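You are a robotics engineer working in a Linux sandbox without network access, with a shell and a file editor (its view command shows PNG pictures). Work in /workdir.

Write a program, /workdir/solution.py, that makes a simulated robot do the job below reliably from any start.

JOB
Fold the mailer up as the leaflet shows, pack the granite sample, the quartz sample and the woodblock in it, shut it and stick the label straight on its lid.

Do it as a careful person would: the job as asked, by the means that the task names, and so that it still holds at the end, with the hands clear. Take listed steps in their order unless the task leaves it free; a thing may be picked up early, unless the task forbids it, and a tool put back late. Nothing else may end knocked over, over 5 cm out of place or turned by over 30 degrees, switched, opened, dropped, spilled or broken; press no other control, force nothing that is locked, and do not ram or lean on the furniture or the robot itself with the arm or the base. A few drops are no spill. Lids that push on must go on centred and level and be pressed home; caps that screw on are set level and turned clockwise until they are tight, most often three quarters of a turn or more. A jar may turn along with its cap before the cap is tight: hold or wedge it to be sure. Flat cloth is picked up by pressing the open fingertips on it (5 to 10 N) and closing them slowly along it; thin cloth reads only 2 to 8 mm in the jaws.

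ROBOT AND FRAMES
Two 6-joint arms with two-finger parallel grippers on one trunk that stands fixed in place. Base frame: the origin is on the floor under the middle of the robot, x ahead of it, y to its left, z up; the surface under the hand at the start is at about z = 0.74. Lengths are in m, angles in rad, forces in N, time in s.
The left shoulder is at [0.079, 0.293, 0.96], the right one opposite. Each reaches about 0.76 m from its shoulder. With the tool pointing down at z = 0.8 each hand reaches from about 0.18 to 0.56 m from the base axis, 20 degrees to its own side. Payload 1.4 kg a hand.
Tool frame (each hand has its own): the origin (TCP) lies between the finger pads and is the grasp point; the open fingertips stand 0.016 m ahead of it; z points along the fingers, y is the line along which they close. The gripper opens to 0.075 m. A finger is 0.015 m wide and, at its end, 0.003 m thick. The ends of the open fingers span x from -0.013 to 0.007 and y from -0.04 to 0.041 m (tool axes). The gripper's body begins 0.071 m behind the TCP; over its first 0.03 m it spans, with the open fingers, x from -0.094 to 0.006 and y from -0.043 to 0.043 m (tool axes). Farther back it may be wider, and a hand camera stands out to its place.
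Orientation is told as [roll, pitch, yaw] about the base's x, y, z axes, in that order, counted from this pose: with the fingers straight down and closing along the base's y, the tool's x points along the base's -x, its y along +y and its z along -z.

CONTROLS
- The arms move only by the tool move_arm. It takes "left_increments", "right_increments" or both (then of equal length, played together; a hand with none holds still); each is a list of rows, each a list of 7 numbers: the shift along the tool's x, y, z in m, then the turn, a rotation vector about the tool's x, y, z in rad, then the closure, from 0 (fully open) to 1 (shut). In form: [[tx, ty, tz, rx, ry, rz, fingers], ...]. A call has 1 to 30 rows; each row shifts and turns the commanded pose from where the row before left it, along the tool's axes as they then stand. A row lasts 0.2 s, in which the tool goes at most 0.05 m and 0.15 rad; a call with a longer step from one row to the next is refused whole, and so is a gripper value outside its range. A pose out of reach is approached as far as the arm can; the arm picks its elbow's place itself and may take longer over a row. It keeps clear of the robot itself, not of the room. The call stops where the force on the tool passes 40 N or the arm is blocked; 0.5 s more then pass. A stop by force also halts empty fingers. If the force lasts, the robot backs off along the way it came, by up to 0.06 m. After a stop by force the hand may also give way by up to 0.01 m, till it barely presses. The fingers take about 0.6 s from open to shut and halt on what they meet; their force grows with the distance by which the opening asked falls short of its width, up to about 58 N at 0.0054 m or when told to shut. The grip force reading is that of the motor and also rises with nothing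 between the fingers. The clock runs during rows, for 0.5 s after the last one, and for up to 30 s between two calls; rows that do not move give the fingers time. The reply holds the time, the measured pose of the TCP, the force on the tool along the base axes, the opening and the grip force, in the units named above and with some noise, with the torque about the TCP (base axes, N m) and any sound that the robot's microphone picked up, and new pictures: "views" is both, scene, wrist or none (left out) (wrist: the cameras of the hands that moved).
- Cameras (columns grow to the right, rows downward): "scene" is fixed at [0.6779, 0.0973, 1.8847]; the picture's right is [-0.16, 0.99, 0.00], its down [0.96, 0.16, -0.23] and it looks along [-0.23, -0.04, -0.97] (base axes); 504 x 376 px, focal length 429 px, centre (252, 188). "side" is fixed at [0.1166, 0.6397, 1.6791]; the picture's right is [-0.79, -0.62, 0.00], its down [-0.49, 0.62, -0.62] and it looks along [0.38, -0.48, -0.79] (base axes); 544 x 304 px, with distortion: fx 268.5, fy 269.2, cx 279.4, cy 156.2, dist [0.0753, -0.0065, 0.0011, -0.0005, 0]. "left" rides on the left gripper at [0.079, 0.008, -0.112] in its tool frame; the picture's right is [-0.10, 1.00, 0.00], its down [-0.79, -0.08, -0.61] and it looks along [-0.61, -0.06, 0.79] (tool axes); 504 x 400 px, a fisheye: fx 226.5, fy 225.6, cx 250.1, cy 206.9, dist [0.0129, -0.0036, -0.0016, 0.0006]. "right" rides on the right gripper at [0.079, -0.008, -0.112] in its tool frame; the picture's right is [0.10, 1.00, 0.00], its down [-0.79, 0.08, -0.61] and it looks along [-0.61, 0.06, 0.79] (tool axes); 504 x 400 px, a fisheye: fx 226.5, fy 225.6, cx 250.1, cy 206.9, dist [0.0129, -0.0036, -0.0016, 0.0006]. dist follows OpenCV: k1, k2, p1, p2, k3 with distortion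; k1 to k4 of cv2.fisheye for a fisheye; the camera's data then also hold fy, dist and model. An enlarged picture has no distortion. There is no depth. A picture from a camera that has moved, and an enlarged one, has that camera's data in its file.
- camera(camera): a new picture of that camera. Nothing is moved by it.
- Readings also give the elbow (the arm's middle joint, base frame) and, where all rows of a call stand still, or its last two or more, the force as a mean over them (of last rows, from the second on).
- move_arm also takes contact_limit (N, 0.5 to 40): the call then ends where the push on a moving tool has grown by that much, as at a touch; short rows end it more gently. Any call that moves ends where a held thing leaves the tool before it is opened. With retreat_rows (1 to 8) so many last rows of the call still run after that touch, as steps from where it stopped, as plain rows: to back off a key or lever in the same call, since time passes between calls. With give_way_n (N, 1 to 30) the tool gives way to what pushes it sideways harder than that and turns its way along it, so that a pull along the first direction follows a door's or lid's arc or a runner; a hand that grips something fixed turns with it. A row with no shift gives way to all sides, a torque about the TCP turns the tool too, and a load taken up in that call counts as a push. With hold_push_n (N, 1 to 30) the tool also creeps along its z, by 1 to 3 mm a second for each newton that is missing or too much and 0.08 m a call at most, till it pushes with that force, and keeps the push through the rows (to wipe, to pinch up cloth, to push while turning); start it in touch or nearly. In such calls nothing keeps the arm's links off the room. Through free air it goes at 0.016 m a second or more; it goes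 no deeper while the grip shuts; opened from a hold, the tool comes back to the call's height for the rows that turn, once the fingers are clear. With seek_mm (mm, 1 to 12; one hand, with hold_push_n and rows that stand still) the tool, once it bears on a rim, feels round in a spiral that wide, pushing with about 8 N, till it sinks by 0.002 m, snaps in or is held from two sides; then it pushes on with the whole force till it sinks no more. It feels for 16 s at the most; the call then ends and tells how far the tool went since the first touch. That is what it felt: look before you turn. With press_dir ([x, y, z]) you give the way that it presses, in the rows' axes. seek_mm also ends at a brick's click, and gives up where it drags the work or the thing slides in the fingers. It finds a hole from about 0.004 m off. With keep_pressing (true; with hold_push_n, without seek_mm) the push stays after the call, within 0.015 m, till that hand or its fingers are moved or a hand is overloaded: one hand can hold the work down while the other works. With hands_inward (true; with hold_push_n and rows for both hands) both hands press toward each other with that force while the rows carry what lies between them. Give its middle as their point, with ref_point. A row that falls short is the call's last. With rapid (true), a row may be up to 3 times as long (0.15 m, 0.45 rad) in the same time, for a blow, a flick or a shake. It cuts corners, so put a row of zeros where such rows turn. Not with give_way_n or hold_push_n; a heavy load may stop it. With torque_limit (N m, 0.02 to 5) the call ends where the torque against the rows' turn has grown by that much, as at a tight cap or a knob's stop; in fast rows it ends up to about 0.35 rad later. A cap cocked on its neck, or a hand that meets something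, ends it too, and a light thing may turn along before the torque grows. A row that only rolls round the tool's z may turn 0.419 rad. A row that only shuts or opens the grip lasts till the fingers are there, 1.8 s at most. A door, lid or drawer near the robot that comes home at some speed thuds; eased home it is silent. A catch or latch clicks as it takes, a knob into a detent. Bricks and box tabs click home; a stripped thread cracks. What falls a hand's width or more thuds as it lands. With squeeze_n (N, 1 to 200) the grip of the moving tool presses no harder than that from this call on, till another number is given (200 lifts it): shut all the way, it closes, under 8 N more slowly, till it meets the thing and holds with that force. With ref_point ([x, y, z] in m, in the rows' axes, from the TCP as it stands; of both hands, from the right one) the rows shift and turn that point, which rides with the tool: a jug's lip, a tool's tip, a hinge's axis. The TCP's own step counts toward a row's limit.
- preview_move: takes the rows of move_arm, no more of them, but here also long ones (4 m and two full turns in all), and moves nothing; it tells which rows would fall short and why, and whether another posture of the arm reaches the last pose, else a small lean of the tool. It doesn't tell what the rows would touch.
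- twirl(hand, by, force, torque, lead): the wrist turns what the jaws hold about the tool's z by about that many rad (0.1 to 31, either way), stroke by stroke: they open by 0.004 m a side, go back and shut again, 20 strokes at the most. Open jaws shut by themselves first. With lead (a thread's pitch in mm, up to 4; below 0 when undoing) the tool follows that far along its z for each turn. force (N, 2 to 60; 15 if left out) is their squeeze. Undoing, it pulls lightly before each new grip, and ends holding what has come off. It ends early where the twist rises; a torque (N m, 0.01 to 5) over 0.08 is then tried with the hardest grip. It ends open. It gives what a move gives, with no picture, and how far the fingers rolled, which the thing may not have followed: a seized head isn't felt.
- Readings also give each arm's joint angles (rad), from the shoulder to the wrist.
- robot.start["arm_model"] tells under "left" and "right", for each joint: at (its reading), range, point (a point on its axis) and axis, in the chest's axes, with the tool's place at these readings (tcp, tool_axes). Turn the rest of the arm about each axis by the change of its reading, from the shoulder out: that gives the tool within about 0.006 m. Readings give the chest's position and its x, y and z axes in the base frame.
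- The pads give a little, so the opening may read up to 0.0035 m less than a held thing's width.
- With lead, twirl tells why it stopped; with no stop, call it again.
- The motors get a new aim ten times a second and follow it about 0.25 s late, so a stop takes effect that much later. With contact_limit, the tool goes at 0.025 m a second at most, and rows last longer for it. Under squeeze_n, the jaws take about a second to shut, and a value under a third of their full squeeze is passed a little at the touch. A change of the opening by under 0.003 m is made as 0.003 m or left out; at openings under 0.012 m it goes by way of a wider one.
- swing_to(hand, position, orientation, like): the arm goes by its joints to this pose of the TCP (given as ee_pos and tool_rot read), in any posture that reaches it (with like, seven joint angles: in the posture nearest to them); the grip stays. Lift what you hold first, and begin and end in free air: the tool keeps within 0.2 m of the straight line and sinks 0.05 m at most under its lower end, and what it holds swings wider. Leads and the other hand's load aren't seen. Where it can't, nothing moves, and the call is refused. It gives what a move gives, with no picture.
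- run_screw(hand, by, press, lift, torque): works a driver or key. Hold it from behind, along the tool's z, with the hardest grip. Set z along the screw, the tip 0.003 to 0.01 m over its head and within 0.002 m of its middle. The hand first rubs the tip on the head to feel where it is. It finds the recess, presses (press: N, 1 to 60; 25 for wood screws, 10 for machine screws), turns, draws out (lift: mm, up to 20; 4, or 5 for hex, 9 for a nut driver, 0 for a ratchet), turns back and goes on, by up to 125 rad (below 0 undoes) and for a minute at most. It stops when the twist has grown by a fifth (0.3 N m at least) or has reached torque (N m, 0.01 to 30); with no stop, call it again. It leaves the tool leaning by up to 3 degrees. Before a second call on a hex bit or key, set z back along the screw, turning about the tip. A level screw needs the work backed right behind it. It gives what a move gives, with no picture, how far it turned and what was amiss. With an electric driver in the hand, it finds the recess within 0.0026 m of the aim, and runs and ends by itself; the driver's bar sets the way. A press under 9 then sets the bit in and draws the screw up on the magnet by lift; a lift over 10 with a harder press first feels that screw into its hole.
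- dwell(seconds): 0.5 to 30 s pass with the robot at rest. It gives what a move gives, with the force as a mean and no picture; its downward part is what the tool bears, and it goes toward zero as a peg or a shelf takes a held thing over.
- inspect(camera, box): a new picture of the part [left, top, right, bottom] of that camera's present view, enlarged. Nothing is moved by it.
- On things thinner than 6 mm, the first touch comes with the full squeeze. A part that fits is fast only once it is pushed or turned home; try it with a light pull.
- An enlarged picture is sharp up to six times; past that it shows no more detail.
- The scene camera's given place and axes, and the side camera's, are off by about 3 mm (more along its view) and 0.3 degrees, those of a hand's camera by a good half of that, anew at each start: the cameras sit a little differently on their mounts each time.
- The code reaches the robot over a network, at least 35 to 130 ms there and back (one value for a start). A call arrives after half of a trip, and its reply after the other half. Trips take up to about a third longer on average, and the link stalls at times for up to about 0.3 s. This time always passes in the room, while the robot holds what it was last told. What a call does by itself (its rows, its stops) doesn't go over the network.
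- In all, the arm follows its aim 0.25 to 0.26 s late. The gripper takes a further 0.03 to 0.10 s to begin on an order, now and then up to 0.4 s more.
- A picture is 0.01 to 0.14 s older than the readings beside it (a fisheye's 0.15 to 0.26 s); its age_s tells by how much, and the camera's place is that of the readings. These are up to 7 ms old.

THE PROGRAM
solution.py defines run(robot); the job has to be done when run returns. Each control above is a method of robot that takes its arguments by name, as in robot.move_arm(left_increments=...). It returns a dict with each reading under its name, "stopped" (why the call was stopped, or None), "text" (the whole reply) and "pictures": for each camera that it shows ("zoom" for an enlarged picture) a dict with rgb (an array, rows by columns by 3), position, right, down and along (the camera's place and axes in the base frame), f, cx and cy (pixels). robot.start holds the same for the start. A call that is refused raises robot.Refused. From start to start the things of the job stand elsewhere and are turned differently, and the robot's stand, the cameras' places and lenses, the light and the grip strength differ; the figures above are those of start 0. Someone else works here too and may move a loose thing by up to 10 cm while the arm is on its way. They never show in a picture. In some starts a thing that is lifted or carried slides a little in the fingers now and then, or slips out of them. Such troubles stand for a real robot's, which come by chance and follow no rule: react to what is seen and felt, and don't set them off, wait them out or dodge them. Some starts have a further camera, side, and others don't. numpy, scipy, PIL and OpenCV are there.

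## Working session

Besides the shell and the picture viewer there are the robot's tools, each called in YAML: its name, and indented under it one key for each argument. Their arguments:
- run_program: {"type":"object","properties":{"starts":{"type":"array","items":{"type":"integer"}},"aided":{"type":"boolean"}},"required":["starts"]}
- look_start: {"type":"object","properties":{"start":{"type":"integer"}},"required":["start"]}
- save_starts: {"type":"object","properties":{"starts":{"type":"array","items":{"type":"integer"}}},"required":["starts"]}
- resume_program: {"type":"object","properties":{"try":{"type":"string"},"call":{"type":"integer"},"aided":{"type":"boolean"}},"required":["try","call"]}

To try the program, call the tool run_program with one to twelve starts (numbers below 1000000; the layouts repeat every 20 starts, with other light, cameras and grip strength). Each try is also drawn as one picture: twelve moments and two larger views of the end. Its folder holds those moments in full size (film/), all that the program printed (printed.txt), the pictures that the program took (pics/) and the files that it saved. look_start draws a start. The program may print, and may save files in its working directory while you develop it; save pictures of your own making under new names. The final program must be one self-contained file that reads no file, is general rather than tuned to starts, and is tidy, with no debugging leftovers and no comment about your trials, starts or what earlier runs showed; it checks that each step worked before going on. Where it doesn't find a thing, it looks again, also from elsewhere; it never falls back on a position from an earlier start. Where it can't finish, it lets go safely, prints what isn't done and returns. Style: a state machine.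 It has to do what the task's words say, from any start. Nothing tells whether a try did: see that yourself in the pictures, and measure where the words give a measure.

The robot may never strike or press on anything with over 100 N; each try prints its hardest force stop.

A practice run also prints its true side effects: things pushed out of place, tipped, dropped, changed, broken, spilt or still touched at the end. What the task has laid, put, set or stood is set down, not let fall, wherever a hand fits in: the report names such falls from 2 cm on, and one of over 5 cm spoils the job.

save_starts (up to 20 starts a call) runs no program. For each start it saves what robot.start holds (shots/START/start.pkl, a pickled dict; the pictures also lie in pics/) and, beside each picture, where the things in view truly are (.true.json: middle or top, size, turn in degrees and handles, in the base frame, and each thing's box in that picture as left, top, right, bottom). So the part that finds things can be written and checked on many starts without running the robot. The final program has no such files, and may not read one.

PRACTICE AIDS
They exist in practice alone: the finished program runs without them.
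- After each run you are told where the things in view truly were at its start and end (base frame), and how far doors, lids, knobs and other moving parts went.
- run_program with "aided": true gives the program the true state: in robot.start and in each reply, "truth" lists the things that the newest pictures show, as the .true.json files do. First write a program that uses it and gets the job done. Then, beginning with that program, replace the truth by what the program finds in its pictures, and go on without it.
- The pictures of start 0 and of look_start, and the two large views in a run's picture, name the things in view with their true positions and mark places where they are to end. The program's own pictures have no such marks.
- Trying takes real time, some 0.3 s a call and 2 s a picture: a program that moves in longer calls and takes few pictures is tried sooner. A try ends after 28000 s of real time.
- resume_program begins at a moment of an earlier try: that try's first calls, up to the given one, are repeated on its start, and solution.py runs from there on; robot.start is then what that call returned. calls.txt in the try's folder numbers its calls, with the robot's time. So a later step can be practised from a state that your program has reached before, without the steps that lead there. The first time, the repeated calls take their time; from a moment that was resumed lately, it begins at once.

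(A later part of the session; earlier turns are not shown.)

```bash
cd /workdir && wc -l src/*.py && cat src/h_fold.py
```

```text
   111 src/a_kin.py
    55 src/b_cam.py
   132 src/c_model.py
   155 src/d_track.py
   150 src/d_u_things.py
   356 src/e_rig.py
   163 src/g_work.py
   322 src/g_x_arrange.py
   417 src/h_fold.py
    85 src/i_pack.py
   153 src/j_lid.py
   128 src/k_label.py
    52 src/l_run.py
  2279 total


FRONT_HOLD = (-52, 28, -26)
FRONT_WALL = Flap((80, -59, 1.5), (0, -1, 0), 63)
FRONT_POSES = [(92, 2, -19), (90, 35, -18)]
ROLL_V = -12


class Folding(Arranging):
    """The states that make a tray of the blank."""

    def hold(self, u, v, push, pose):
        """The helper presses the floor down with its shut fingertips."""
        z = CARD + 6 * cos_sin(pose[1])[1]
        self.work(helper=land(u, v, z, push, over=self.aim_of(OTHER[self.hand])[2], tool=pose, gap=0, pad=0))
        self.note("hold")

    def pry(self, flap, inward, onward, top, pose=None, spin=0.0):
        """Lifts a flat panel's edge by the friction of an open finger's pad, far enough for a crease to keep some.

        With `spin` the hand, held as `pose`, turns along by that share of the panel's angle."""
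        reach, outside = flap.length, flap.at(0, flap.length + 11)
        way = [dict(at=(*outside[:2], 14)), dict(at=(*outside[:2], -1), pace=4), dict(push=(0, 0, -4), rows=2),
               dict(at=flap.at(0, reach + 5, 1.5), push=(0, 0, -2), rows=2),
               dict(at=flap.at(0, reach, 1.5), push=flap.push(0, 4, -2), rows=3),
               dict(push=flap.push(0, inward, -2), rows=3)]
        for a in sweep(0, top, 3)[1:]:
            way.append(dict(at=flap.at(a, reach - 6 * spin * (a / top) ** 2) - (0, 0, 1.5),
                            push=flap.push(a, inward, onward * min(1, 0.3 + a / 13))))
            if spin:
                way[-1]["tool"] = rot(EX, -math.radians(spin * a)) @ tool(*pose)
        self.work(way, rest=2)
        self.note("pried")
        self.work([dict(push=(0, 0, 0), rows=2), dict(at=flap.at(top, reach + 14), rows=2)], rest=2)

    def catch(self, flap, angle, poses, depth, need, inward, top=50, gap=26):
        """Takes a free edge onto the pad of an open finger, `depth` above its tip, and lifts it from `angle` to `top`.

        The hand goes from the first of its two poses toward the second; `need` is the push that the crease takes."""
        reach, under = flap.length, hand_up(poses[0]) * depth
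        edge, beside = flap.at(angle, reach), flap.at(0, reach + 9)
        gaps = self.arms[self.hand].aim["gap"] / MM, gap
        way = [dict(at=(*beside[:2], max(edge[2] - under[2], 0) + 22), tool=poses[0]),
               dict(at=(*beside[:2], edge[2] - under[2]), pace=4),
               dict(at=edge - under, push=flap.push(angle, min(inward, 2), 0), pace=5), dict(rows=2)]
        for a in sweep(angle, max(angle, top), 5)[1:]:
            share = min(1, (a - angle) / 15)
            way.append(dict(at=flap.at(a, reach) - under, push=flap.push(a, max(min(inward, 2), share * inward), share * need),
                            tool=blend(a, (30, 90), poses), gap=np.interp(a, (20, 60), gaps)))
        self.work(way)
        self.note("caught")

    def lay_over(self, flap, poses, radius, need, last, gap=26):
        """Pushes a caught panel over to `last` with the fingertip, and lets it come back."""
        self.work([dict(at=flap.at(a, radius, 1.5), push=flap.push(a, 0, 1.2 * need), tool=blend(a, (30, 90), poses), gap=gap)
                   for a in sweep(60, last, 9)], rest=2)
        self.note("folded")
        self.let_back(flap, radius, last)

    def let_back(self, flap, radius, angle):
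        way = [dict(at=flap.at(a, radius, 1.5), push=(0, 0, 0), gap=np.interp(a, (80, 120), (45, 26))) for a in sweep(angle, 70, 16)]
        self.work(way + [dict(at=(*flap.at(70, radius)[:2], flap.length + 32))], rest=2)

    def front_overhangs(self):
        return self.mailer.at(80, -122, 0)[0] < self.edge - 0.003

    def start_front(self):
        """The front wall is too stiff to be pried up. Its ear is not, and lets a pad slide in as far as the wall's corner."""
        ear, spot = "right front ear", (10, -5)
        self.hand, self.in_work = "right", ("front", ear)
        if self.front_overhangs() or self.angle("front") > 25:
            return "raise_front"
        self.work([dict(at=(166, -80, 100), tool=(-18, 8, 8), pad=-1, gap=40)], [dict(at=(*spot, 100), tool=FRONT_HOLD, gap=0, pad=0)])
        self.work([dict(at=(166, -80, 50))], [dict(at=(*spot, 40))], rest=2)
        self.observe(self.hand)
        if self.angle("front") > 6:
            self.work([dict(at=(166, -80, 100))])
            return "raise_front"
        self.hold(*spot, 19, FRONT_HOLD)
        for push in (4, 5):
            if self.angle(ear) < 8:
                self.pry(Flap((99.8, -80, 1.5), (1, 0, 0), 55.2), push, 0.9, 36)
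                self.observe(self.hand, {ear: (12, 0, 25)})
        self.require(ear, 7)
        self.work([dict(at=(160, -100, 70)), dict(at=(124, -133, 45), tool=(106, 2, -26), pad=1, gap=70)], rest=2)
        self.observe(self.hand, {ear: self.angle(ear)})
        self.work([dict(at=(124, -129, 14)), dict(at=(124, -129, -1), pace=4), dict(push=(0, 0, -2), rows=2), dict(push=(0, 0, -0.5))],
                  [dict(push=(1.5, -3, -19))], rest=1)
        z = self.place_of(self.hand)[2]
        self.work([dict(at=(124, -118, z), push=(0, 2.5, 0), pace=3), dict(rows=2)]
                  + [dict(at=(u, -118, z + 0.5), push=(-0.6 * n, n, 0.35 * n), pace=4) for u, n in ((116, 3), (108, 4.2), (100, 5.5))], rest=2)
        self.note("zipped")
        wall, under = Flap((self.place_of(self.hand)[0], -59, 1.5), (0, -1, 0), 63), hand_up((92, 2, -26)) * 6
        self.work([dict(at=wall.at(a, 63) - under, push=wall.push(a, 4.5, min(3.5, a / 4)) - (2, 0, 0), rows=1 + (a < 8))
                   for a in sweep(7, 42, 5)], rest=1)
        self.note("lifted")
        self.work([dict(at=wall.at(20, 63) - under, push=(0, 0, 0), rows=4), dict(at=wall.at(20, 76) - under, rows=2),
                   dict(at=(80, -133, 40), tool=(92, 2, -19), gap=75)], [dict(rows=4)] + self.lift_off("left", 40), rest=2)
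        self.observe(self.hand, {"front": (15, 0), ear: self.angle(ear)})
        self.require("front", 5)
        return "raise_front"

    def catch_front(self, spot):
        """The helper holds the floor down at a spot, and the front wall is taken from below."""
        self.hand, self.in_work = "right", ("front",)
        over = [dict(at=(*spot, np.clip(self.aim_of("left")[2], 40, 100)), tool=FRONT_HOLD, gap=0, pad=0)]
        if self.aim_of("right")[2] < 60:
            self.work(helper=over)
        else:
            self.work([dict(at=(80, -133, 100), tool=FRONT_POSES[0], pad=1, gap=75)], over)
            self.work([dict(at=(80, -133, 40 + self.angle("front") / 2))], [dict(at=(*spot, 40))], rest=2)
            self.observe(self.hand)
        self.hold(*spot, 19, FRONT_HOLD)
        self.work(helper=[dict(push=(0, -3, -19), rows=2)])
        depth = 15 if self.front_overhangs() else min(15, FRONT_WALL.at(self.angle("front"), 63)[2] - 3)
        self.catch(FRONT_WALL, self.angle("front"), FRONT_POSES, depth, 3.5, 4.1)

    def raise_front(self):
        """The front wall is bent part of the way, with the floor held close to it."""
        if self.angle("front") < 25:
            self.catch_front((16, 2))
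            self.lay_over(FRONT_WALL, FRONT_POSES, 49, 3.7, 78)
            self.observe(self.hand, {"front": (36, 10), "right front ear": self.mailer.angles["right front ear"]})
            self.work(helper=self.lift_off("left", 40, 0))
            self.require("front", 20)
        return "front_wall"

    def front_wall(self):
        """The front wall is bent well over and held there, so that it stands by itself.

        Its ear jams against the side panel on the way and lifts the floor; so the floor is held lightly then,
        and the wall is pushed harder until the ear gives."""
        def finger(a, force, radius=49):
            return dict(at=wall.at(a, radius, 1.5), push=wall.push(a, 0, force), tool=blend(a, (30, 90), FRONT_POSES), gap=26)

        def braced(force, weight=10):
            return [dict(push=(0, -0.7 * force, -weight), rows=2)]

        wall, aim, force = FRONT_WALL, 96, 4.5
        self.catch_front((37, 30))
        self.work([finger(a, force) for a in sweep(60, aim, 9)], rest=2)
        for _ in range(12):
            _, v, z = self.place_of(self.hand) - wall.crease
            reached = math.degrees(math.atan2(z, -v))
            if reached > 122:
                break
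            aim, force = reached + 10, np.clip(force + 0.15 * (aim - reached), 4.5, 10)
            self.work([dict(finger(aim, force), rows=2)], braced(force), rest=2)
            self.note("forced %.1f" % force)
        self.work([finger(a, 7.5, 52) for a in sweep(132, 148, 6)], braced(2, 15), rest=2)
        self.rig.wait(15)
        self.note("folded")
        self.let_back(wall, 52, 148)
        self.observe(self.hand, {"front": (88, 55, 15), "right front ear": (-8, 10)})
        self.work(helper=self.lift_off("left"))
        self.require("front", 72)
        return "ears"

    def ears(self):
        """Folds the two ears of one side."""
        self.hand = "right" if self.mailer.angles["right back ear"] < 65 else "left"
        self.work([dict(at=(150, -70, 100), tool=(-30, 25, 10), gap=0, pad=0)],
                  [dict(at=(-60, 25, 110), tool=(-95, 38, 0), gap=0, pad=0)], rest=2)
        self.observe(self.hand, {"front": self.angle("front")})
        self.hold(-60, 25, 18, (-95, 38, 0))
        for part, fold in (("front ear", self.front_ear), ("back ear", self.back_ear)):
            self.in_work = (f"{self.hand} {part}",)
            if self.angle(part) < 65:
                fold()
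                self.require(*self.in_work, 65)
        self.work(self.lift_off(self.hand), self.lift_off(OTHER[self.hand]))
        return "ears" if self.hand == "right" else "sides"

    def front_ear(self):
        """The shut fingertips swing the ear round, low down so that the soft wall is hardly pushed."""
        name, wall = self.hand + " front ear", Flap((99.8, -59, 1.5), (0, -1, 0), 63)
        angle = self.mailer.angles["front"]
        flap = Flap(wall.at(angle, 17), (1, 0, 0), 55, wall.along(angle + 90))

        def finger(a, behind=3.5):
            return dict(at=flap.at(a, 42, behind), tool=blend(a, (0, 156), [(-62, 20, 12), (58, 20, 24)]))

        first = finger(0, 21)
        way = [dict(first, at=first["at"] + (0, 0, 70)), first]
        self.work(way + [dict(finger(a), push=flap.push(a, 0, 1.3)) for a in sweep(0, 156, 12)], rest=3)
        self.note("ear folded")
        way = [dict(finger(a), push=(0, 0, 0)) for a in sweep(156, 65, 24)]
        self.work(way + [dict(at=finger(65)["at"] + (10, 0, 75))], rest=2)
        self.observe(self.hand, {name: (82, 30), "front": angle})

    def back_ear(self):
        name, flap = self.hand + " back ear", Flap((99.8, 85, 1.5), (1, 0, 0), 55.2)
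        self.work([dict(at=(166, 85, 90), tool=(-15, 17, 8), pad=-1, gap=50), dict(at=(166, 85, 50))], rest=2)
        self.observe(self.hand)
        for inward in (4, 6):
            if self.angle(name) < 7:
                self.pry(flap, inward, 0.9, 42)
                self.observe(self.hand, {name: (16, 0)})
        self.require(name, 7)
        poses = [(0, 27, 20), (0, 27, 8)]
        self.catch(flap, self.angle(name), poses, min(15, flap.at(self.angle(name), 55)[2] - 3), 0.9, 2.5)
        self.lay_over(flap, poses, 44, 0.9, 158)
        self.observe(self.hand, {name: (84, 16)})

    def sides(self):
        """Bends one side half way up."""
        self.hand = "right" if self.mailer.angles["right outer"] < 28 else "left"
        self.in_work = outer, top = self.hand + " outer", self.hand + " top"
        flap, pose = Flap((103.3, 0, 1.5), (1, 0, 0), 131.2), (-18, 8, 8)

        def bend():
            return self.angle("top") + self.angle("inner")

        def edge():
            return self.side_point(self.angle("outer"), bend(), 68) - flap.crease

        self.work([dict(at=(245, 0, 140), tool=pose, pad=-1, gap=70)], [dict(at=(-50, 8, 140), tool=(-35, 20, -8), gap=0, pad=0)])
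        self.work([dict(at=(245, 0, 50 + edge()[2]))], rest=2)
        self.observe(self.hand)
        self.hold(-50, 8, 16, (-35, 20, -8))
        for inward in (5, 6):
            if edge()[2] < 6:
                self.pry(flap, inward, 0.75, 42, pose, 0.8)
                self.observe(self.hand, {outer: 4, top: (18, 0)})
        u, _, z = edge()
        if z < 6:
            raise Trouble(f"the {self.hand} side does not come up")
        flap, poses = Flap(flap.crease, flap.out, math.hypot(u, z) - 1), [(0, 24, 25), (0, 24, 14)]
        self.catch(flap, math.degrees(math.atan2(z, u)), poses, min(28, z - 1.5), 0.7, np.interp(bend(), (8, 28), (2.2, 0.9)), gap=34)
        self.lay_over(flap, poses, flap.length - 20, 0.7, 102 + bend() / 2, gap=34)
        self.observe(self.hand, {outer: (45, 5), top: self.angle("top")})
        self.work(helper=self.lift_off(OTHER[self.hand], 140))
        self.require(outer, 28)
        return "sides" if self.hand == "right" else "to_last_place"

    @staticmethod
    def side_point(outer, bend, radius, behind=0.0, v=0.0):
        """A place on a side's inner wall, for the outer wall's angle and the bend at its top."""
        crease = Flap((103.3, v, 1.5), (1, 0, 0), 63).at(outer, 63)
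        strip = Flap(crease, (1, 0, 0), 6.9).at(outer + min(bend, 90), 6.9)
        return Flap(strip, (1, 0, 0), 61.3).at(outer + bend, radius - 6.9, behind)

    def nudge_front(self):
        """The work on the ears and sides leaves the front wall leaning out; it is held upright for a while."""
        self.hand, self.in_work = "left", ("front",)
        self.work([dict(at=(60, -92, 110), tool=(35, 20, 0), gap=0, pad=0)], [dict(at=(-50, 8, 120), tool=(-35, 20, -8), gap=0, pad=0)], rest=2)
        self.observe(self.hand, {"front": self.angle("front")})
        self.hold(-50, 8, 12, (-35, 20, -8))
        self.work([dict(at=(60, -92, 45)), dict(at=(60, -70, 45), push=(0, 1.2, 0), pace=4)], rest=2)
        self.note("nudged")
        self.rig.wait(10)
        self.work([dict(at=(60, -90, 45), push=(0, 0, 0), pace=4), dict(at=(60, -90, 110))], self.lift_off("right", 130), rest=2)
        self.observe(self.hand, {"front": 86})
        return "back_wall"

    def back_wall(self):
        """The back wall is cranked up by its ear, which may turn but not slide in the jaws, and is kept there."""
        if self.seated("left"):
            return "second_side"
        self.hand, self.in_work = "right", ("back",)
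        wall, start = Flap((99.8, 59, 1.5), (0, 1, 0), 63), np.clip(self.angle("back"), 0, 90)

        def grip(angle, force=0.0):
            tilt, splay = np.interp(angle, (0, 85), (14, 45)), np.interp(angle, (0, 25, 60, 90), (7, 12, 12, 2))
            lean = splay * cos_sin(angle)[0] / cos_sin(tilt)[0]
            pose = splay * cos_sin(angle)[1] - lean * cos_sin(tilt)[1], tilt, lean
            return dict(at=wall.at(angle, 45, -44) - 5 * hand_up(pose) + (0.75 * splay, 0, 0), tool=pose,
                        push=wall.push(angle + 44, 0, force))

        first = grip(start)
        self.work([dict(first, at=first["at"] + (0, -20, 70), gap=34, pad=0)],
                  [dict(at=(45, -15, 130), tool=(-10, 24, -26), gap=0, pad=0)], rest=2)
        self.observe(self.hand, {"right back ear": self.mailer.angles["right back ear"]})
        self.hold(45, -15, 20, (-10, 24, -26))
        self.work([dict(first, pace=12)])
        for squeeze in (2, 7, 12):
            self.work([dict(gap=0, rows=5)], rest=2, squeeze_n=squeeze)
            self.note("gripped %d" % squeeze)
            if self.arms[self.hand].squeeze > 7.5:
                break
        force, marks = 6.5, (start, *(a for a in (30, 55, 75) if a > start), 92, 92, 92)
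        for begin, end in zip(marks, marks[1:]):
            way = [grip(a, force) for a in sweep(begin, end, 5)]
            self.work(way, [dict(push=(0, -0.7 * point["push"][1], -20)) for point in way], rest=1)
            self.note("cranked")
            lag = (way[-1]["at"] - self.place_of(self.hand)) @ wall.along(end + 134)
            if end > 90 and lag < 5:
                break
            force = min(force + 0.2 * lag, 12)
        else:
            raise Trouble("the back wall does not stand up")
        self.work([dict(push=(0, 0, -10), rows=4)], [dict(push=(0, 0, -20), rows=4)], rest=2)
        self.work([dict(rows=3)], squeeze_n=200)
        self.note("pressed")
        self.mailer = self.mailer.folded({"back": 90})
        self.work(helper=[dict(push=(0, 0, 0)), dict(at=(25, -28, 70)), dict(at=(-30, -50, 140))])
        self.note("held", ("right", "left", "side"))
        return "first_side"

    def roll(self):
        """Stands a side up and rolls its inner wall in, until the tabs click into the floor's slots."""
        outer = self.hand + " outer"
        self.work([dict(at=(190, ROLL_V, 150), tool=(14, 28, 0), pad=1, gap=24)], rest=2)
        self.observe(self.hand, {outer: self.angle("outer"), "back": (90, 45, 22)})
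        self.require("back", 80)
        self.in_work = (outer, self.hand + " top", "back") if self.hand == "left" else (outer, self.hand + " top")
        self.clicks_before.setdefault(self.hand, self.rig.clicks)
        for _ in range(4):
            bend = self.angle("top") + self.angle("inner")
            if bend < 70:
                self.stand_open_side(bend)
                self.roll_in((bend, max(bend + 15, 35), 85, 135), 52)
            else:
                self.stand_rolled_side()
                self.roll_in((112, 118, 125, 150), 28)
            self.seat()
            if self.seated(self.hand):
                return self.heed_clicks()
        raise Trouble(f"the {self.hand} side's tabs do not click home")

    def stand_open_side(self, bend):
        """The back of the inner finger pushes a side upright by its inner wall."""
        first = self.angle("outer")
        beside = self.side_point(first, bend, 71)[0] + 24
        way = [dict(at=(beside, ROLL_V, 150)), dict(at=(beside, ROLL_V, self.side_point(first, bend, 46)[2]))]
        way += [dict(at=self.side_point(a, bend, 52, 5, ROLL_V), push=(-1, 0, 0), gap=np.interp(a, (55, 85), (24, 70)))
                for a in sweep(first, 90, 8)]
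        self.work(way, rest=1)
        self.note("stood")

    def stand_rolled_side(self):
        """The outer finger pushes a side that has sprung open upright, while the inner one passes over it."""
        wall, first = Flap((103.3, ROLL_V, 1.5), (1, 0, 0), 63), min(self.angle("outer"), 85)
        beside = wall.at(first, 63)[0] + 16
        way = [dict(at=(beside, ROLL_V, 100), tool=(0, 26, 38), pad=-1, gap=60), dict(at=(beside, ROLL_V, wall.at(first, 54)[2]), pace=10)]
        way += [dict(at=wall.at(a, 54, 1.5), push=wall.push(a, 0, 1.5)) for a in sweep(first, 92, 8)]
        self.work(way + [dict(at=wall.at(92, 57, 1.5), tool=(0, 28, 0), gap=36, rows=6)], rest=1)
        self.note("stood again")

    def roll_in(self, marks, first_radius):
        """The inner fingertip folds the inner wall down. It pushes close to the top, so that both creases there bend."""
        def finger(b):
            radius = np.interp(b, marks, (first_radius, 28, 28, 58))
            at, force, (c, s) = self.side_point(90, b, radius, 3, ROLL_V), np.interp(radius, (28, 58), (3.2, 1.6)), cos_sin(b)
            return dict(at=at, pad=1, gap=min(75, np.interp(b, (125, 160), (125, 112)) - at[0]),
                        push=(-force * c, 0, -force * s - 1.2 * (marks[0] < b < 70)), rows=1 + (b < marks[1] + 3),
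                        tool=(np.interp(b, (120, 160), (14, 0)), 28, np.interp(b, (50, 85, 115, 160), (0, -9, -9, 0))))

        for first, last in ((marks[0], marks[2]), (marks[2] + 5, 172)):
            self.work([finger(b) for b in sweep(first, last, 6)])
            self.note("rolling")
        self.work([dict(at=(98, ROLL_V, 22), pad=0, gap=22, push=(0, 0, 0), rows=3)], rest=1)
        self.note("rolled")

    def seat(self):
        """The jaws pinch the double wall lightly and slide down it, which takes the tabs to their slots; then it is pressed home."""
        outer, top, inner = (f"{self.hand} {part}" for part in ("outer", "top", "inner"))
        self.work([dict(at=(99, ROLL_V, 21), gap=8.3, push=(0, 0, -3)), dict(rows=2), dict(at=(99, ROLL_V, 17), push=(0, 0, -6)),
                   dict(at=(99, ROLL_V, 14), rows=3), dict(at=(99, ROLL_V, 11), push=(0, 0, -13), rows=3)], rest=2)
        self.note("pinched")
        u = self.place_of(self.hand)[0]
        if not self.seated(self.hand):
            self.rig.wait(6)
        self.work([dict(push=(0, 0, 0), rows=3), dict(rows=2), dict(gap=30, rows=2), dict(at=(u, -20, 88))], rest=2)
        if self.seated(self.hand):
            return
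        self.mailer = self.mailer.folded({top: 60, self.hand + " front ear": 89, self.hand + " back ear": 89})
        standing = self.glance({outer: (90, 52, 15), inner: (100, 70)})[outer]
        self.mailer = self.mailer.folded({outer: standing, top: 38, inner: 82})
        self.note("let go %.0f" % standing)
        if standing > 75:
            self.press_on(self.hand, (u - 4.5, -14, 69), 5, (100, 0, -20))
            for push in (15, 22):
                if not self.seated(self.hand) and self.place_of(self.hand)[2] > 61:
                    self.work([dict(push=(0, 0, -push), rows=3)], rest=2)
                    self.note("pressed %d" % push)
            self.work(self.lift_off(self.hand, 100))

    def seated(self, hand):
        return self.rig.clicks > self.clicks_before.get(hand, math.inf)

    def heed_clicks(self):
        """A side whose tabs have clicked home stands square, and keeps the ears and the walls so."""
        for hand in filter(self.seated, SIDE):
            square = ["front", "back", *(f"{hand} {part}" for part in ("front ear", "back ear", "outer", "top", "inner"))]
            self.mailer = self.mailer.folded(dict.fromkeys(square, 89.5))
            self.in_work = tuple(name for name in self.in_work if name not in square)

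    def first_side(self):
        self.hand = "left"
        self.roll()
        self.work(self.lift_off("left", 120), [dict(push=(0, 0, 0), rows=2)])
        self.work(helper=[dict(gap=34, rows=3), dict(at=(-99.8, -30, 150))])
        self.note("released", ("right", "side"))
        return "second_side"

    def steady(self):
        """The helper takes hold of the front wall and bears down on it, unless it does so already."""
        helper = OTHER[self.hand]
        if not self.pressing(helper):
            self.work(helper=[dict(at=(-150, -59, 135), gap=40), dict(at=(-72, -59, 110), tool=(-90, 33, 0), pad=0)], rest=2)
            self.observe(helper)
            self.work(helper=[dict(at=(-66, -59, 85)), dict(at=(-64, -59, 48), pace=10), dict(gap=0, rows=4)], rest=2, squeeze_n=200)
            self.require_grip(helper, "the front wall")
            self.work(helper=[dict(push=(0, 0, -10), rows=2)], rest=1)
            self.note("hold")

    def let_go_of_front(self):
        return self.lift_off(OTHER[self.hand], 110, 36) + [dict(at=(-170, -59, 135))]

    def second_side(self):
        self.hand = "right"
        if not self.seated("right"):
            self.steady()
            self.roll()
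            self.work(self.lift_off("right"), self.let_go_of_front(), rest=2)
        return "pack"
```

```bash
cd /workdir && cat src/e_rig.py
```

```text
TIP = 0.016
OPEN = 0.075
STIFFNESS = np.array([88.0, 78.0, 82.0, 10.5, 10.2, 10.5])
FLEX = np.array([0.0026, 0.0007, 0.0013, 0.007, 0.008, 0.0126])
FRICTION = np.radians([0.15, 0.4, 0.45, 0.35, 0.2, 0.15])
NO_PUSH = np.zeros(3)


class Trouble(Exception):
    """A step could not be carried out as planned."""


def cross_matrix(v):
    return np.cross(np.eye(3), v)


def hand_skin():
    """Points on the hand (tool frame, fingers shut), and which finger's opening moves each of them."""
    points = [(x, side * y, h, side) for h, back, thick in ((0, 5, 2), (12, 16, 5), (30, 33, 9), (52, 54, 19), (68, 94, 26))
              for x in np.linspace(-back, 7, 2 + back // 18) for y in (0, thick) for side in (-1, 1)]
    points += [(x, y, h, 0) for x in np.linspace(-96, 7, 6) for y in np.linspace(-43, 43, 5) for h in (80, 105)]
    points += [(30 * c - 44, 30 * s, h, 0) for c, s in map(cos_sin, range(0, 360, 45)) for h in (125, 145, 165)]
    points += [(*(18 * unit(way) + (86, 0, 137)), 0) for way in itertools.product((-1, 0, 1), repeat=3) if any(way)]
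    points += [(x, 0, 137, 0) for x in (10, 30, 50)]
    points = np.array(points, float)
    return np.c_[points[:, :2] * MM, TIP - points[:, 2] * MM], points[:, 3]


SKIN, SKIN_FINGER = hand_skin()
TRUNK = Box((0, 0, 0), (0.328, 0.8, 0.083), 0.785)


def skin_at(p, R, gap):
    return p + (SKIN + np.outer(SKIN_FINGER, EY) * gap / 2) @ R.T


class Arm:
    """One arm: how it truly stands for its readings, and what to command for a wanted pose and push.

    An aim is a dict: `at`, the place of the fingertips (of one of them with `pad` = +-1); `tool`, the tool's axes;
    `gap`, the opening; `push`, the force that the tips are to exert."""

    def __init__(self, hand, reading):
        self.hand = hand
        self.home = solve_arm(hand, np.array([0.38, 0.3 * SIDE[hand], 0.85]), DOWN)
        self.set_errors(np.zeros(15))
        self.reading, self.aim = reading, {"pad": 0, "push": NO_PUSH, "gap": reading[hand + "_width"]}
        self.let_be()
        (p, R), camera = self.commanded, Picture(reading["pictures"][hand])
        self.camera = R.T @ (camera.position - p), camera.axes @ R

    def set_errors(self, errors):
        """The joints' offsets, the camera's shift and turn on its mount, and the tool's shift at the home pose."""
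        self.offsets, self.mount = errors[:6], errors[6:12]
        self.shift = errors[12:] + chain(self.hand, self.home)[2] - chain(self.hand, self.home + self.offsets)[2]

    def let_be(self):
        """Takes the present pose as the commanded one, as the robot does after a stop."""
        self.commanded, self.in_step = self.read_pose, False
        self.aim = {**self.aim, "at": self.tip, "tool": self.pose[1], "push": NO_PUSH}
        self.drag = np.zeros(6)

    @property
    def read_pose(self):
        return np.array(self.reading[self.hand + "_ee_pos"]), from_rpy(self.reading[self.hand + "_tool_rot"])

    @property
    def angles(self):
        """The joint readings; the tool's pose tells them more steadily, except near a straight elbow."""
        read, q = np.delete(np.array(self.reading[self.hand + "_joint angles"]), 2), solve_arm(self.hand, *self.read_pose)
        return q if np.abs(q - read).max() < 0.03 else read

    @property
    def width(self):
        return self.reading[self.hand + "_width"]

    @property
    def squeeze(self):
        return self.reading[self.hand + "_finger_force"]

    @property
    def push(self):
        return -np.array(self.reading.get(self.hand + "_mean force", self.reading[self.hand + "_wrist_force"]))

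    @property
    def true_angles(self):
        points, axes, p, _ = chain(self.hand, self.angles)
        load = self.push if np.any(self.aim["push"]) else NO_PUSH
        return self.angles + self.offsets - FLEX * (np.cross(axes, p - points) @ load)

    @property
    def pose(self):
        _, _, p, R = chain(self.hand, self.true_angles)
        return p + self.shift, R

    @property
    def tip(self):
        p, R = self.pose
        return p + R @ self.tip_offset(self.aim)

    @staticmethod
    def tip_offset(aim):
        return np.array([0, aim["pad"] * aim["gap"] / 2, TIP])

    def tcp(self, aim):
        return aim["at"] - aim["tool"] @ self.tip_offset(aim), aim["tool"]

    def joints(self, aim):
        p, R = self.tcp(aim)
        return solve_arm(self.hand, p - self.shift, R)

    def wanted(self, aim):
        """The joint angles to command for an aim, with the joints' offsets and their give under its push allowed for."""
        q = self.joints(aim)
        points, axes, _, _ = chain(self.hand, q)
        torque = np.cross(axes, aim["at"] - self.shift - points) @ aim.get("push", NO_PUSH)
        return q - self.offsets + torque * (1 / STIFFNESS + FLEX)

    def off_trunk(self, aim):
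        """How far (m) the commanded hand stays from the robot's trunk, where the robot reckons with open fingers."""
        return TRUNK.distance(skin_at(*chain(self.hand, self.wanted(aim))[2:], OPEN)).min()

    def eased(self, aim):
        """The aim with the tool turned about its tips just so far that it stays off the joints' stops and the trunk."""
        def room(turned):
            p, R = self.tcp(turned)
            return min(margin(self.hand, p - self.shift, R, self.offsets) - 0.04, 6 * (self.off_trunk(turned) - 0.011))

        for _ in range(40):
            if room(aim) > 0:
                break
            aim = max(({**aim, "tool": aim["tool"] @ rot(axis, turn)} for axis in np.eye(3) for turn in (-0.01, 0.01)), key=room)
        return aim

    def steps(self, way):
        """The aims of a way, one for each row. `pace` (m) and `rows` in a waypoint slow its stretch down."""
        a, out = self.aim, []
        for point in way:
            b = {key: point.get(key, a[key]) for key in a}
            a = {**a, "pad": b["pad"], "at": self.tcp(a)[0] + a["tool"] @ self.tip_offset({**a, "pad": b["pad"]})}
            b["at"] = point.get("at", a["at"])
            turn = rotvec(a["tool"].T @ b["tool"])
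            if np.linalg.norm(turn) > 2:
                turn = max(turn, turn - 2 * math.pi * unit(turn), key=lambda t: margin(
                    self.hand, (self.tcp(a)[0] + self.tcp(b)[0]) / 2, a["tool"] @ from_rotvec(t / 2)))
            first, last = self.joints(a), self.joints(b)
            count = math.ceil(max(point.get("rows", 1), np.linalg.norm(b["at"] - a["at"]) / point.get("pace", 0.03),
                                  np.linalg.norm(turn) / 0.12, np.linalg.norm(b["push"] - a["push"]) / 6,
                                  np.abs(last - first).max() / 0.14,
                                  abs(b["gap"] - a["gap"]) / 0.025) - 1e-9)
            for t in np.arange(1, count + 1) / count:
                out.append({**{key: a[key] + (b[key] - a[key]) * t for key in ("at", "gap", "push")},
                            "tool": a["tool"] @ from_rotvec(turn * t), "pad": b["pad"]})
            a = b
        return out

    def leeway(self, aim, boxes=()):
        """How far (m) the arm stays from the boxes and the trunk at this aim; ten degrees to a joint's stop count as 0.01."""
        room = margin(self.hand, *self.tcp(aim)) / 17.5
        if room <= 0:
            return room
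        points, radii = self.bulk(aim)
        return min(room, self.off_trunk(aim), *((box.distance(points) - radii).min() for box in (TRUNK, *boxes)))

    def bulk(self, aim):
        """The centres and radii of balls that stand for the hand and the forearm."""
        joints = chain(self.hand, self.joints(aim))[0]
        points = np.r_[np.linspace(joints[2], joints[3], 6), joints[4:], skin_at(*self.tcp(aim), aim["gap"])]
        return points, np.where(np.arange(len(points)) < 8, 0.045, 0)

    def commands(self, aims):
        """The poses to command for these aims, with the joints' friction allowed for."""
        out, drag = [], self.drag
        last = self.joints(self.aim)
        for aim in map(self.eased, aims):
            q = self.joints(aim)
            if q[2] < 0.1:
                raise Trouble(f"the {self.hand} hand does not reach there")
            drag = np.clip(drag + (q - last) / 0.006, -1, 1)
            wanted = self.wanted(aim) + drag * FRICTION
            out.append((chain(self.hand, np.clip(wanted, Q_LOW + 0.03, Q_HIGH - 0.03))[2:], drag, aim))
            last = q
        return out

    def place_view(self, view, q):
        """Puts a hand camera's view where it truly was at these joint readings; returns how the errors move it."""
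        points, axes, p, R = chain(self.hand, q + self.offsets)
        place = p + R @ (self.camera[0] + self.mount[:3])
        view.position, view.axes = place + self.shift, self.camera[1] @ from_rotvec(self.mount[3:]).T @ R.T
        home_points, home_axes, home, _ = chain(self.hand, self.home + self.offsets)
        moves = np.cross(axes, place - points) - np.cross(home_axes, home - home_points)
        return np.block([[moves.T, R, np.zeros((3, 3)), np.eye(3)], [axes.T, np.zeros((3, 3)), R, np.zeros((3, 3))]])


class Rig:
    """The robot's two arms and its cameras, all in the true base frame."""

    def __init__(self, robot):
        self.robot = robot
        self.arms = {hand: Arm(hand, robot.start) for hand in SIDE}
        self.scene_error = np.zeros(6)
        self.scene = None
        self.clicks = 0

    def take(self, reading):
        self.clicks += str(reading.get("heard")).count("click")
        for arm in self.arms.values():
            arm.reading = reading

    def rows_for(self, aims):
        """The robot's rows for the hands' aims: for each hand the numbers, the commanded pose, the drag and the aim."""
        rows, poses = [], {hand: self.arms[hand].commanded for hand in aims}
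        for plan in zip(*(self.arms[hand].commands(a) for hand, a in aims.items())):
            plan = dict(zip(aims, plan))
            steps = {hand: (plan[hand][0][0] - p, rotvec(R.T @ plan[hand][0][1])) for hand, (p, R) in poses.items()}
            parts = 1 + int(max(max(np.linalg.norm(s) / 0.049, np.linalg.norm(t) / 0.148) for s, t in steps.values()))
            for _ in range(parts):
                row = {}
                for hand, (shift, turn) in steps.items():
                    (p, R), (_, drag, aim) = poses[hand], plan[hand]
                    poses[hand] = p + shift / parts, R @ from_rotvec(turn / parts)
                    numbers = [*(R.T @ shift / parts), *(turn / parts), np.clip(1 - aim["gap"] / OPEN, 0, 1)]
                    row[hand] = [float(n) for n in numbers], poses[hand], drag, aim
                rows.append(row)
        return rows

    def get_in_step(self, hand):
        """Rows are steps from the robot's commanded pose, which is only roughly known after a stop; a swing sets it anew."""
        arm = self.arms[hand]
        p, R = arm.commanded
        try:
            self.take(self.robot.swing_to(hand=hand, position=p.tolist(), orientation=to_rpy(R).tolist(),
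                                          like=list(arm.reading[hand + "_joint angles"])))
            arm.in_step = True
        except self.robot.Refused:
            pass

    def move(self, ways, rest=0, carrying=False, **options):
        """Plays the hands' ways together, then `rest` rows that stand still. Returns False if it was stopped.

        Card that passes out of the jaws stops the robot as a lost load does; unless `carrying`, the move goes on."""
        for hand, arm in self.arms.items():
            if not arm.in_step and not np.any(arm.aim["push"]) and arm.aim["gap"] > arm.width - 0.001 and arm.tip[2] > TABLE + 0.085:
                self.get_in_step(hand)
        aims = {hand: self.arms[hand].steps(way) for hand, way in ways.items()}
        count = max(map(len, aims.values())) + rest
        rows = self.rows_for({hand: a + a[-1:] * (count - len(a)) for hand, a in aims.items()})
        while rows:
            size = math.ceil(len(rows) / math.ceil(len(rows) / 30))
            chunk, rows = rows[:size], rows[size:]
            try:
                reply = self.robot.move_arm(**{h + "_increments": [r[h][0] for r in chunk] for h in chunk[0]}, **options)
            except self.robot.Refused as refusal:
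                raise Trouble(f"a move was refused: {refusal}")
            self.take(reply)
            if reply["stopped"]:
                self.wait(1.0)
            lost = re.search(r"row (\d+).*left the tool", reply["text"])
            if lost and not carrying:
                rows = chunk[min(int(lost[1]), len(chunk) - 1):] + rows
                for arm in self.arms.values():
                    arm.commanded, arm.in_step = arm.read_pose, False
                rows = self.rows_for({hand: [row[hand][3] if hand in row else arm.aim for row in rows]
                                      for hand, arm in self.arms.items()})
                continue
            for hand, (_, *state) in chunk[-1].items():
                self.arms[hand].commanded, self.arms[hand].drag, self.arms[hand].aim = state
            if reply["stopped"] or "out of reach" in reply["text"]:
                for hand in SIDE if reply["stopped"] else chunk[0]:
                    self.arms[hand].let_be()
                return False
        return True

    def go(self, ways, rest=0, **options):
        """A move that has to run to its end."""
        if not self.move(ways, rest, **options):
            raise Trouble("a move was stopped on its way")

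    def wait(self, seconds):
        self.take(self.robot.dwell(seconds=seconds))

    def snap(self, hand):
        """A picture of a hand's camera, taken with the arm at rest, and the joint readings that place it."""
        arm = self.arms[hand]
        for _ in range(3):
            (p, R), view = arm.read_pose, View(self.robot.camera(camera=hand)["pictures"][hand])
            if np.linalg.norm(p + R @ arm.camera[0] - view.position) < 0.004:
                break
            self.wait(0.6)
        return view, arm.true_angles - arm.offsets

    def look(self, hand):
        view, q = self.snap(hand)
        self.arms[hand].place_view(view, q)
        return view

    def place_scene(self, view):
        view.position = view.nominal[0] + self.scene_error[:3]
        view.axes = view.nominal[1] @ from_rotvec(self.scene_error[3:]).T
        return view

    def overview(self, around=None, half=0.3):
        """A picture of the scene camera, enlarged around a place if one is given."""
        if around is None or self.scene is None:
            view = self.scene = View(self.robot.camera(camera="scene")["pictures"]["scene"])
        else:
            height, width = self.scene.red.shape
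            size = half * self.scene.f[0] / np.linalg.norm(around - self.scene.position) * np.array([width / height, 1])
            middle = self.scene.project(around)
            box = np.clip(np.r_[middle - size, middle + size], 0, [width, height] * 2)
            view = View(self.robot.inspect(camera="scene", box=[int(b) for b in box])["pictures"]["zoom"])
        view.nominal = view.position, view.axes
        return self.place_scene(view)

    def calibrate(self, shots, scene, blank):
        """Finds the arms' and the cameras' errors from pictures of the flat blank.

        Returns the blank and how many pictures the worse of the two hands has added."""
        arm_spread = np.r_[np.radians([0.7, 0.6, 0.7, 2.8, 2.2, 2.4]), [0.0016] * 3, [0.003] * 3, [0.003] * 3]
        prior = np.diag(1 / np.r_[arm_spread, arm_spread, [0.003] * 3, [0.004] * 3, 0.03, 0.03, 0.1] ** 2)
        noise = np.diag([0.0008] * 3 + [0.003] * 3) ** 2
        x, doubt, used = np.zeros(39), np.linalg.inv(prior), []
        start = np.array([*blank.p[:2], blank.yaw])
        for searches in ([(40, 28, 18, 12, 8, 5, 3), (16, 10, 6, 4, 3)], [(24, 14, 8, 5, 3), (8, 5, 3)], [(6, 4, 3, 3)]):
            knowledge, pull, used = prior.copy(), -prior @ x, []
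            for hand, view, q in [("scene", scene, None)] + shots:
                H = np.zeros((6, 39))
                if hand == "scene":
                    self.place_scene(view)
                    H[:, 30:36] = np.eye(6)
                else:
                    first = 15 * list(SIDE).index(hand)
                    H[:, first:first + 15] = self.arms[hand].place_view(view, q)
                H[:3] -= cross_matrix(blank.p - view.position) @ H[3:]
                H = -H
                H[[0, 1, 5], [36, 37, 38]] = 1
                spread = H @ doubt @ H.T + noise
                seen, told, agreeing = max((fit_mailer(view, blank, 4 * spread, reaches=r) for r in searches),
                                           key=lambda fit: fit[2])
                miss = np.r_[seen.p - blank.p, rotvec(seen.R @ blank.R.T)]
                blur = np.linalg.inv(told + np.eye(6))
                if agreeing >= 130:
                    weight = np.linalg.inv(blur + noise) / (1 + miss @ np.linalg.solve(blur + spread, miss) / 20)
                    knowledge += H.T @ weight @ H
                    pull += H.T @ weight @ miss
                    used.append(hand)
            doubt = np.linalg.inv(knowledge)
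            x = x + doubt @ pull
            for arm, errors in zip(self.arms.values(), (x[:15], x[15:30])):
                arm.set_errors(errors)
            self.scene_error = x[30:36]
            blank = Mailer.lying(*(start + x[36:]))
        for arm in self.arms.values():
            arm.aim = {**arm.aim, "at": arm.tip, "tool": arm.pose[1]}
        return blank, min(used.count(hand) for hand in SIDE)
```

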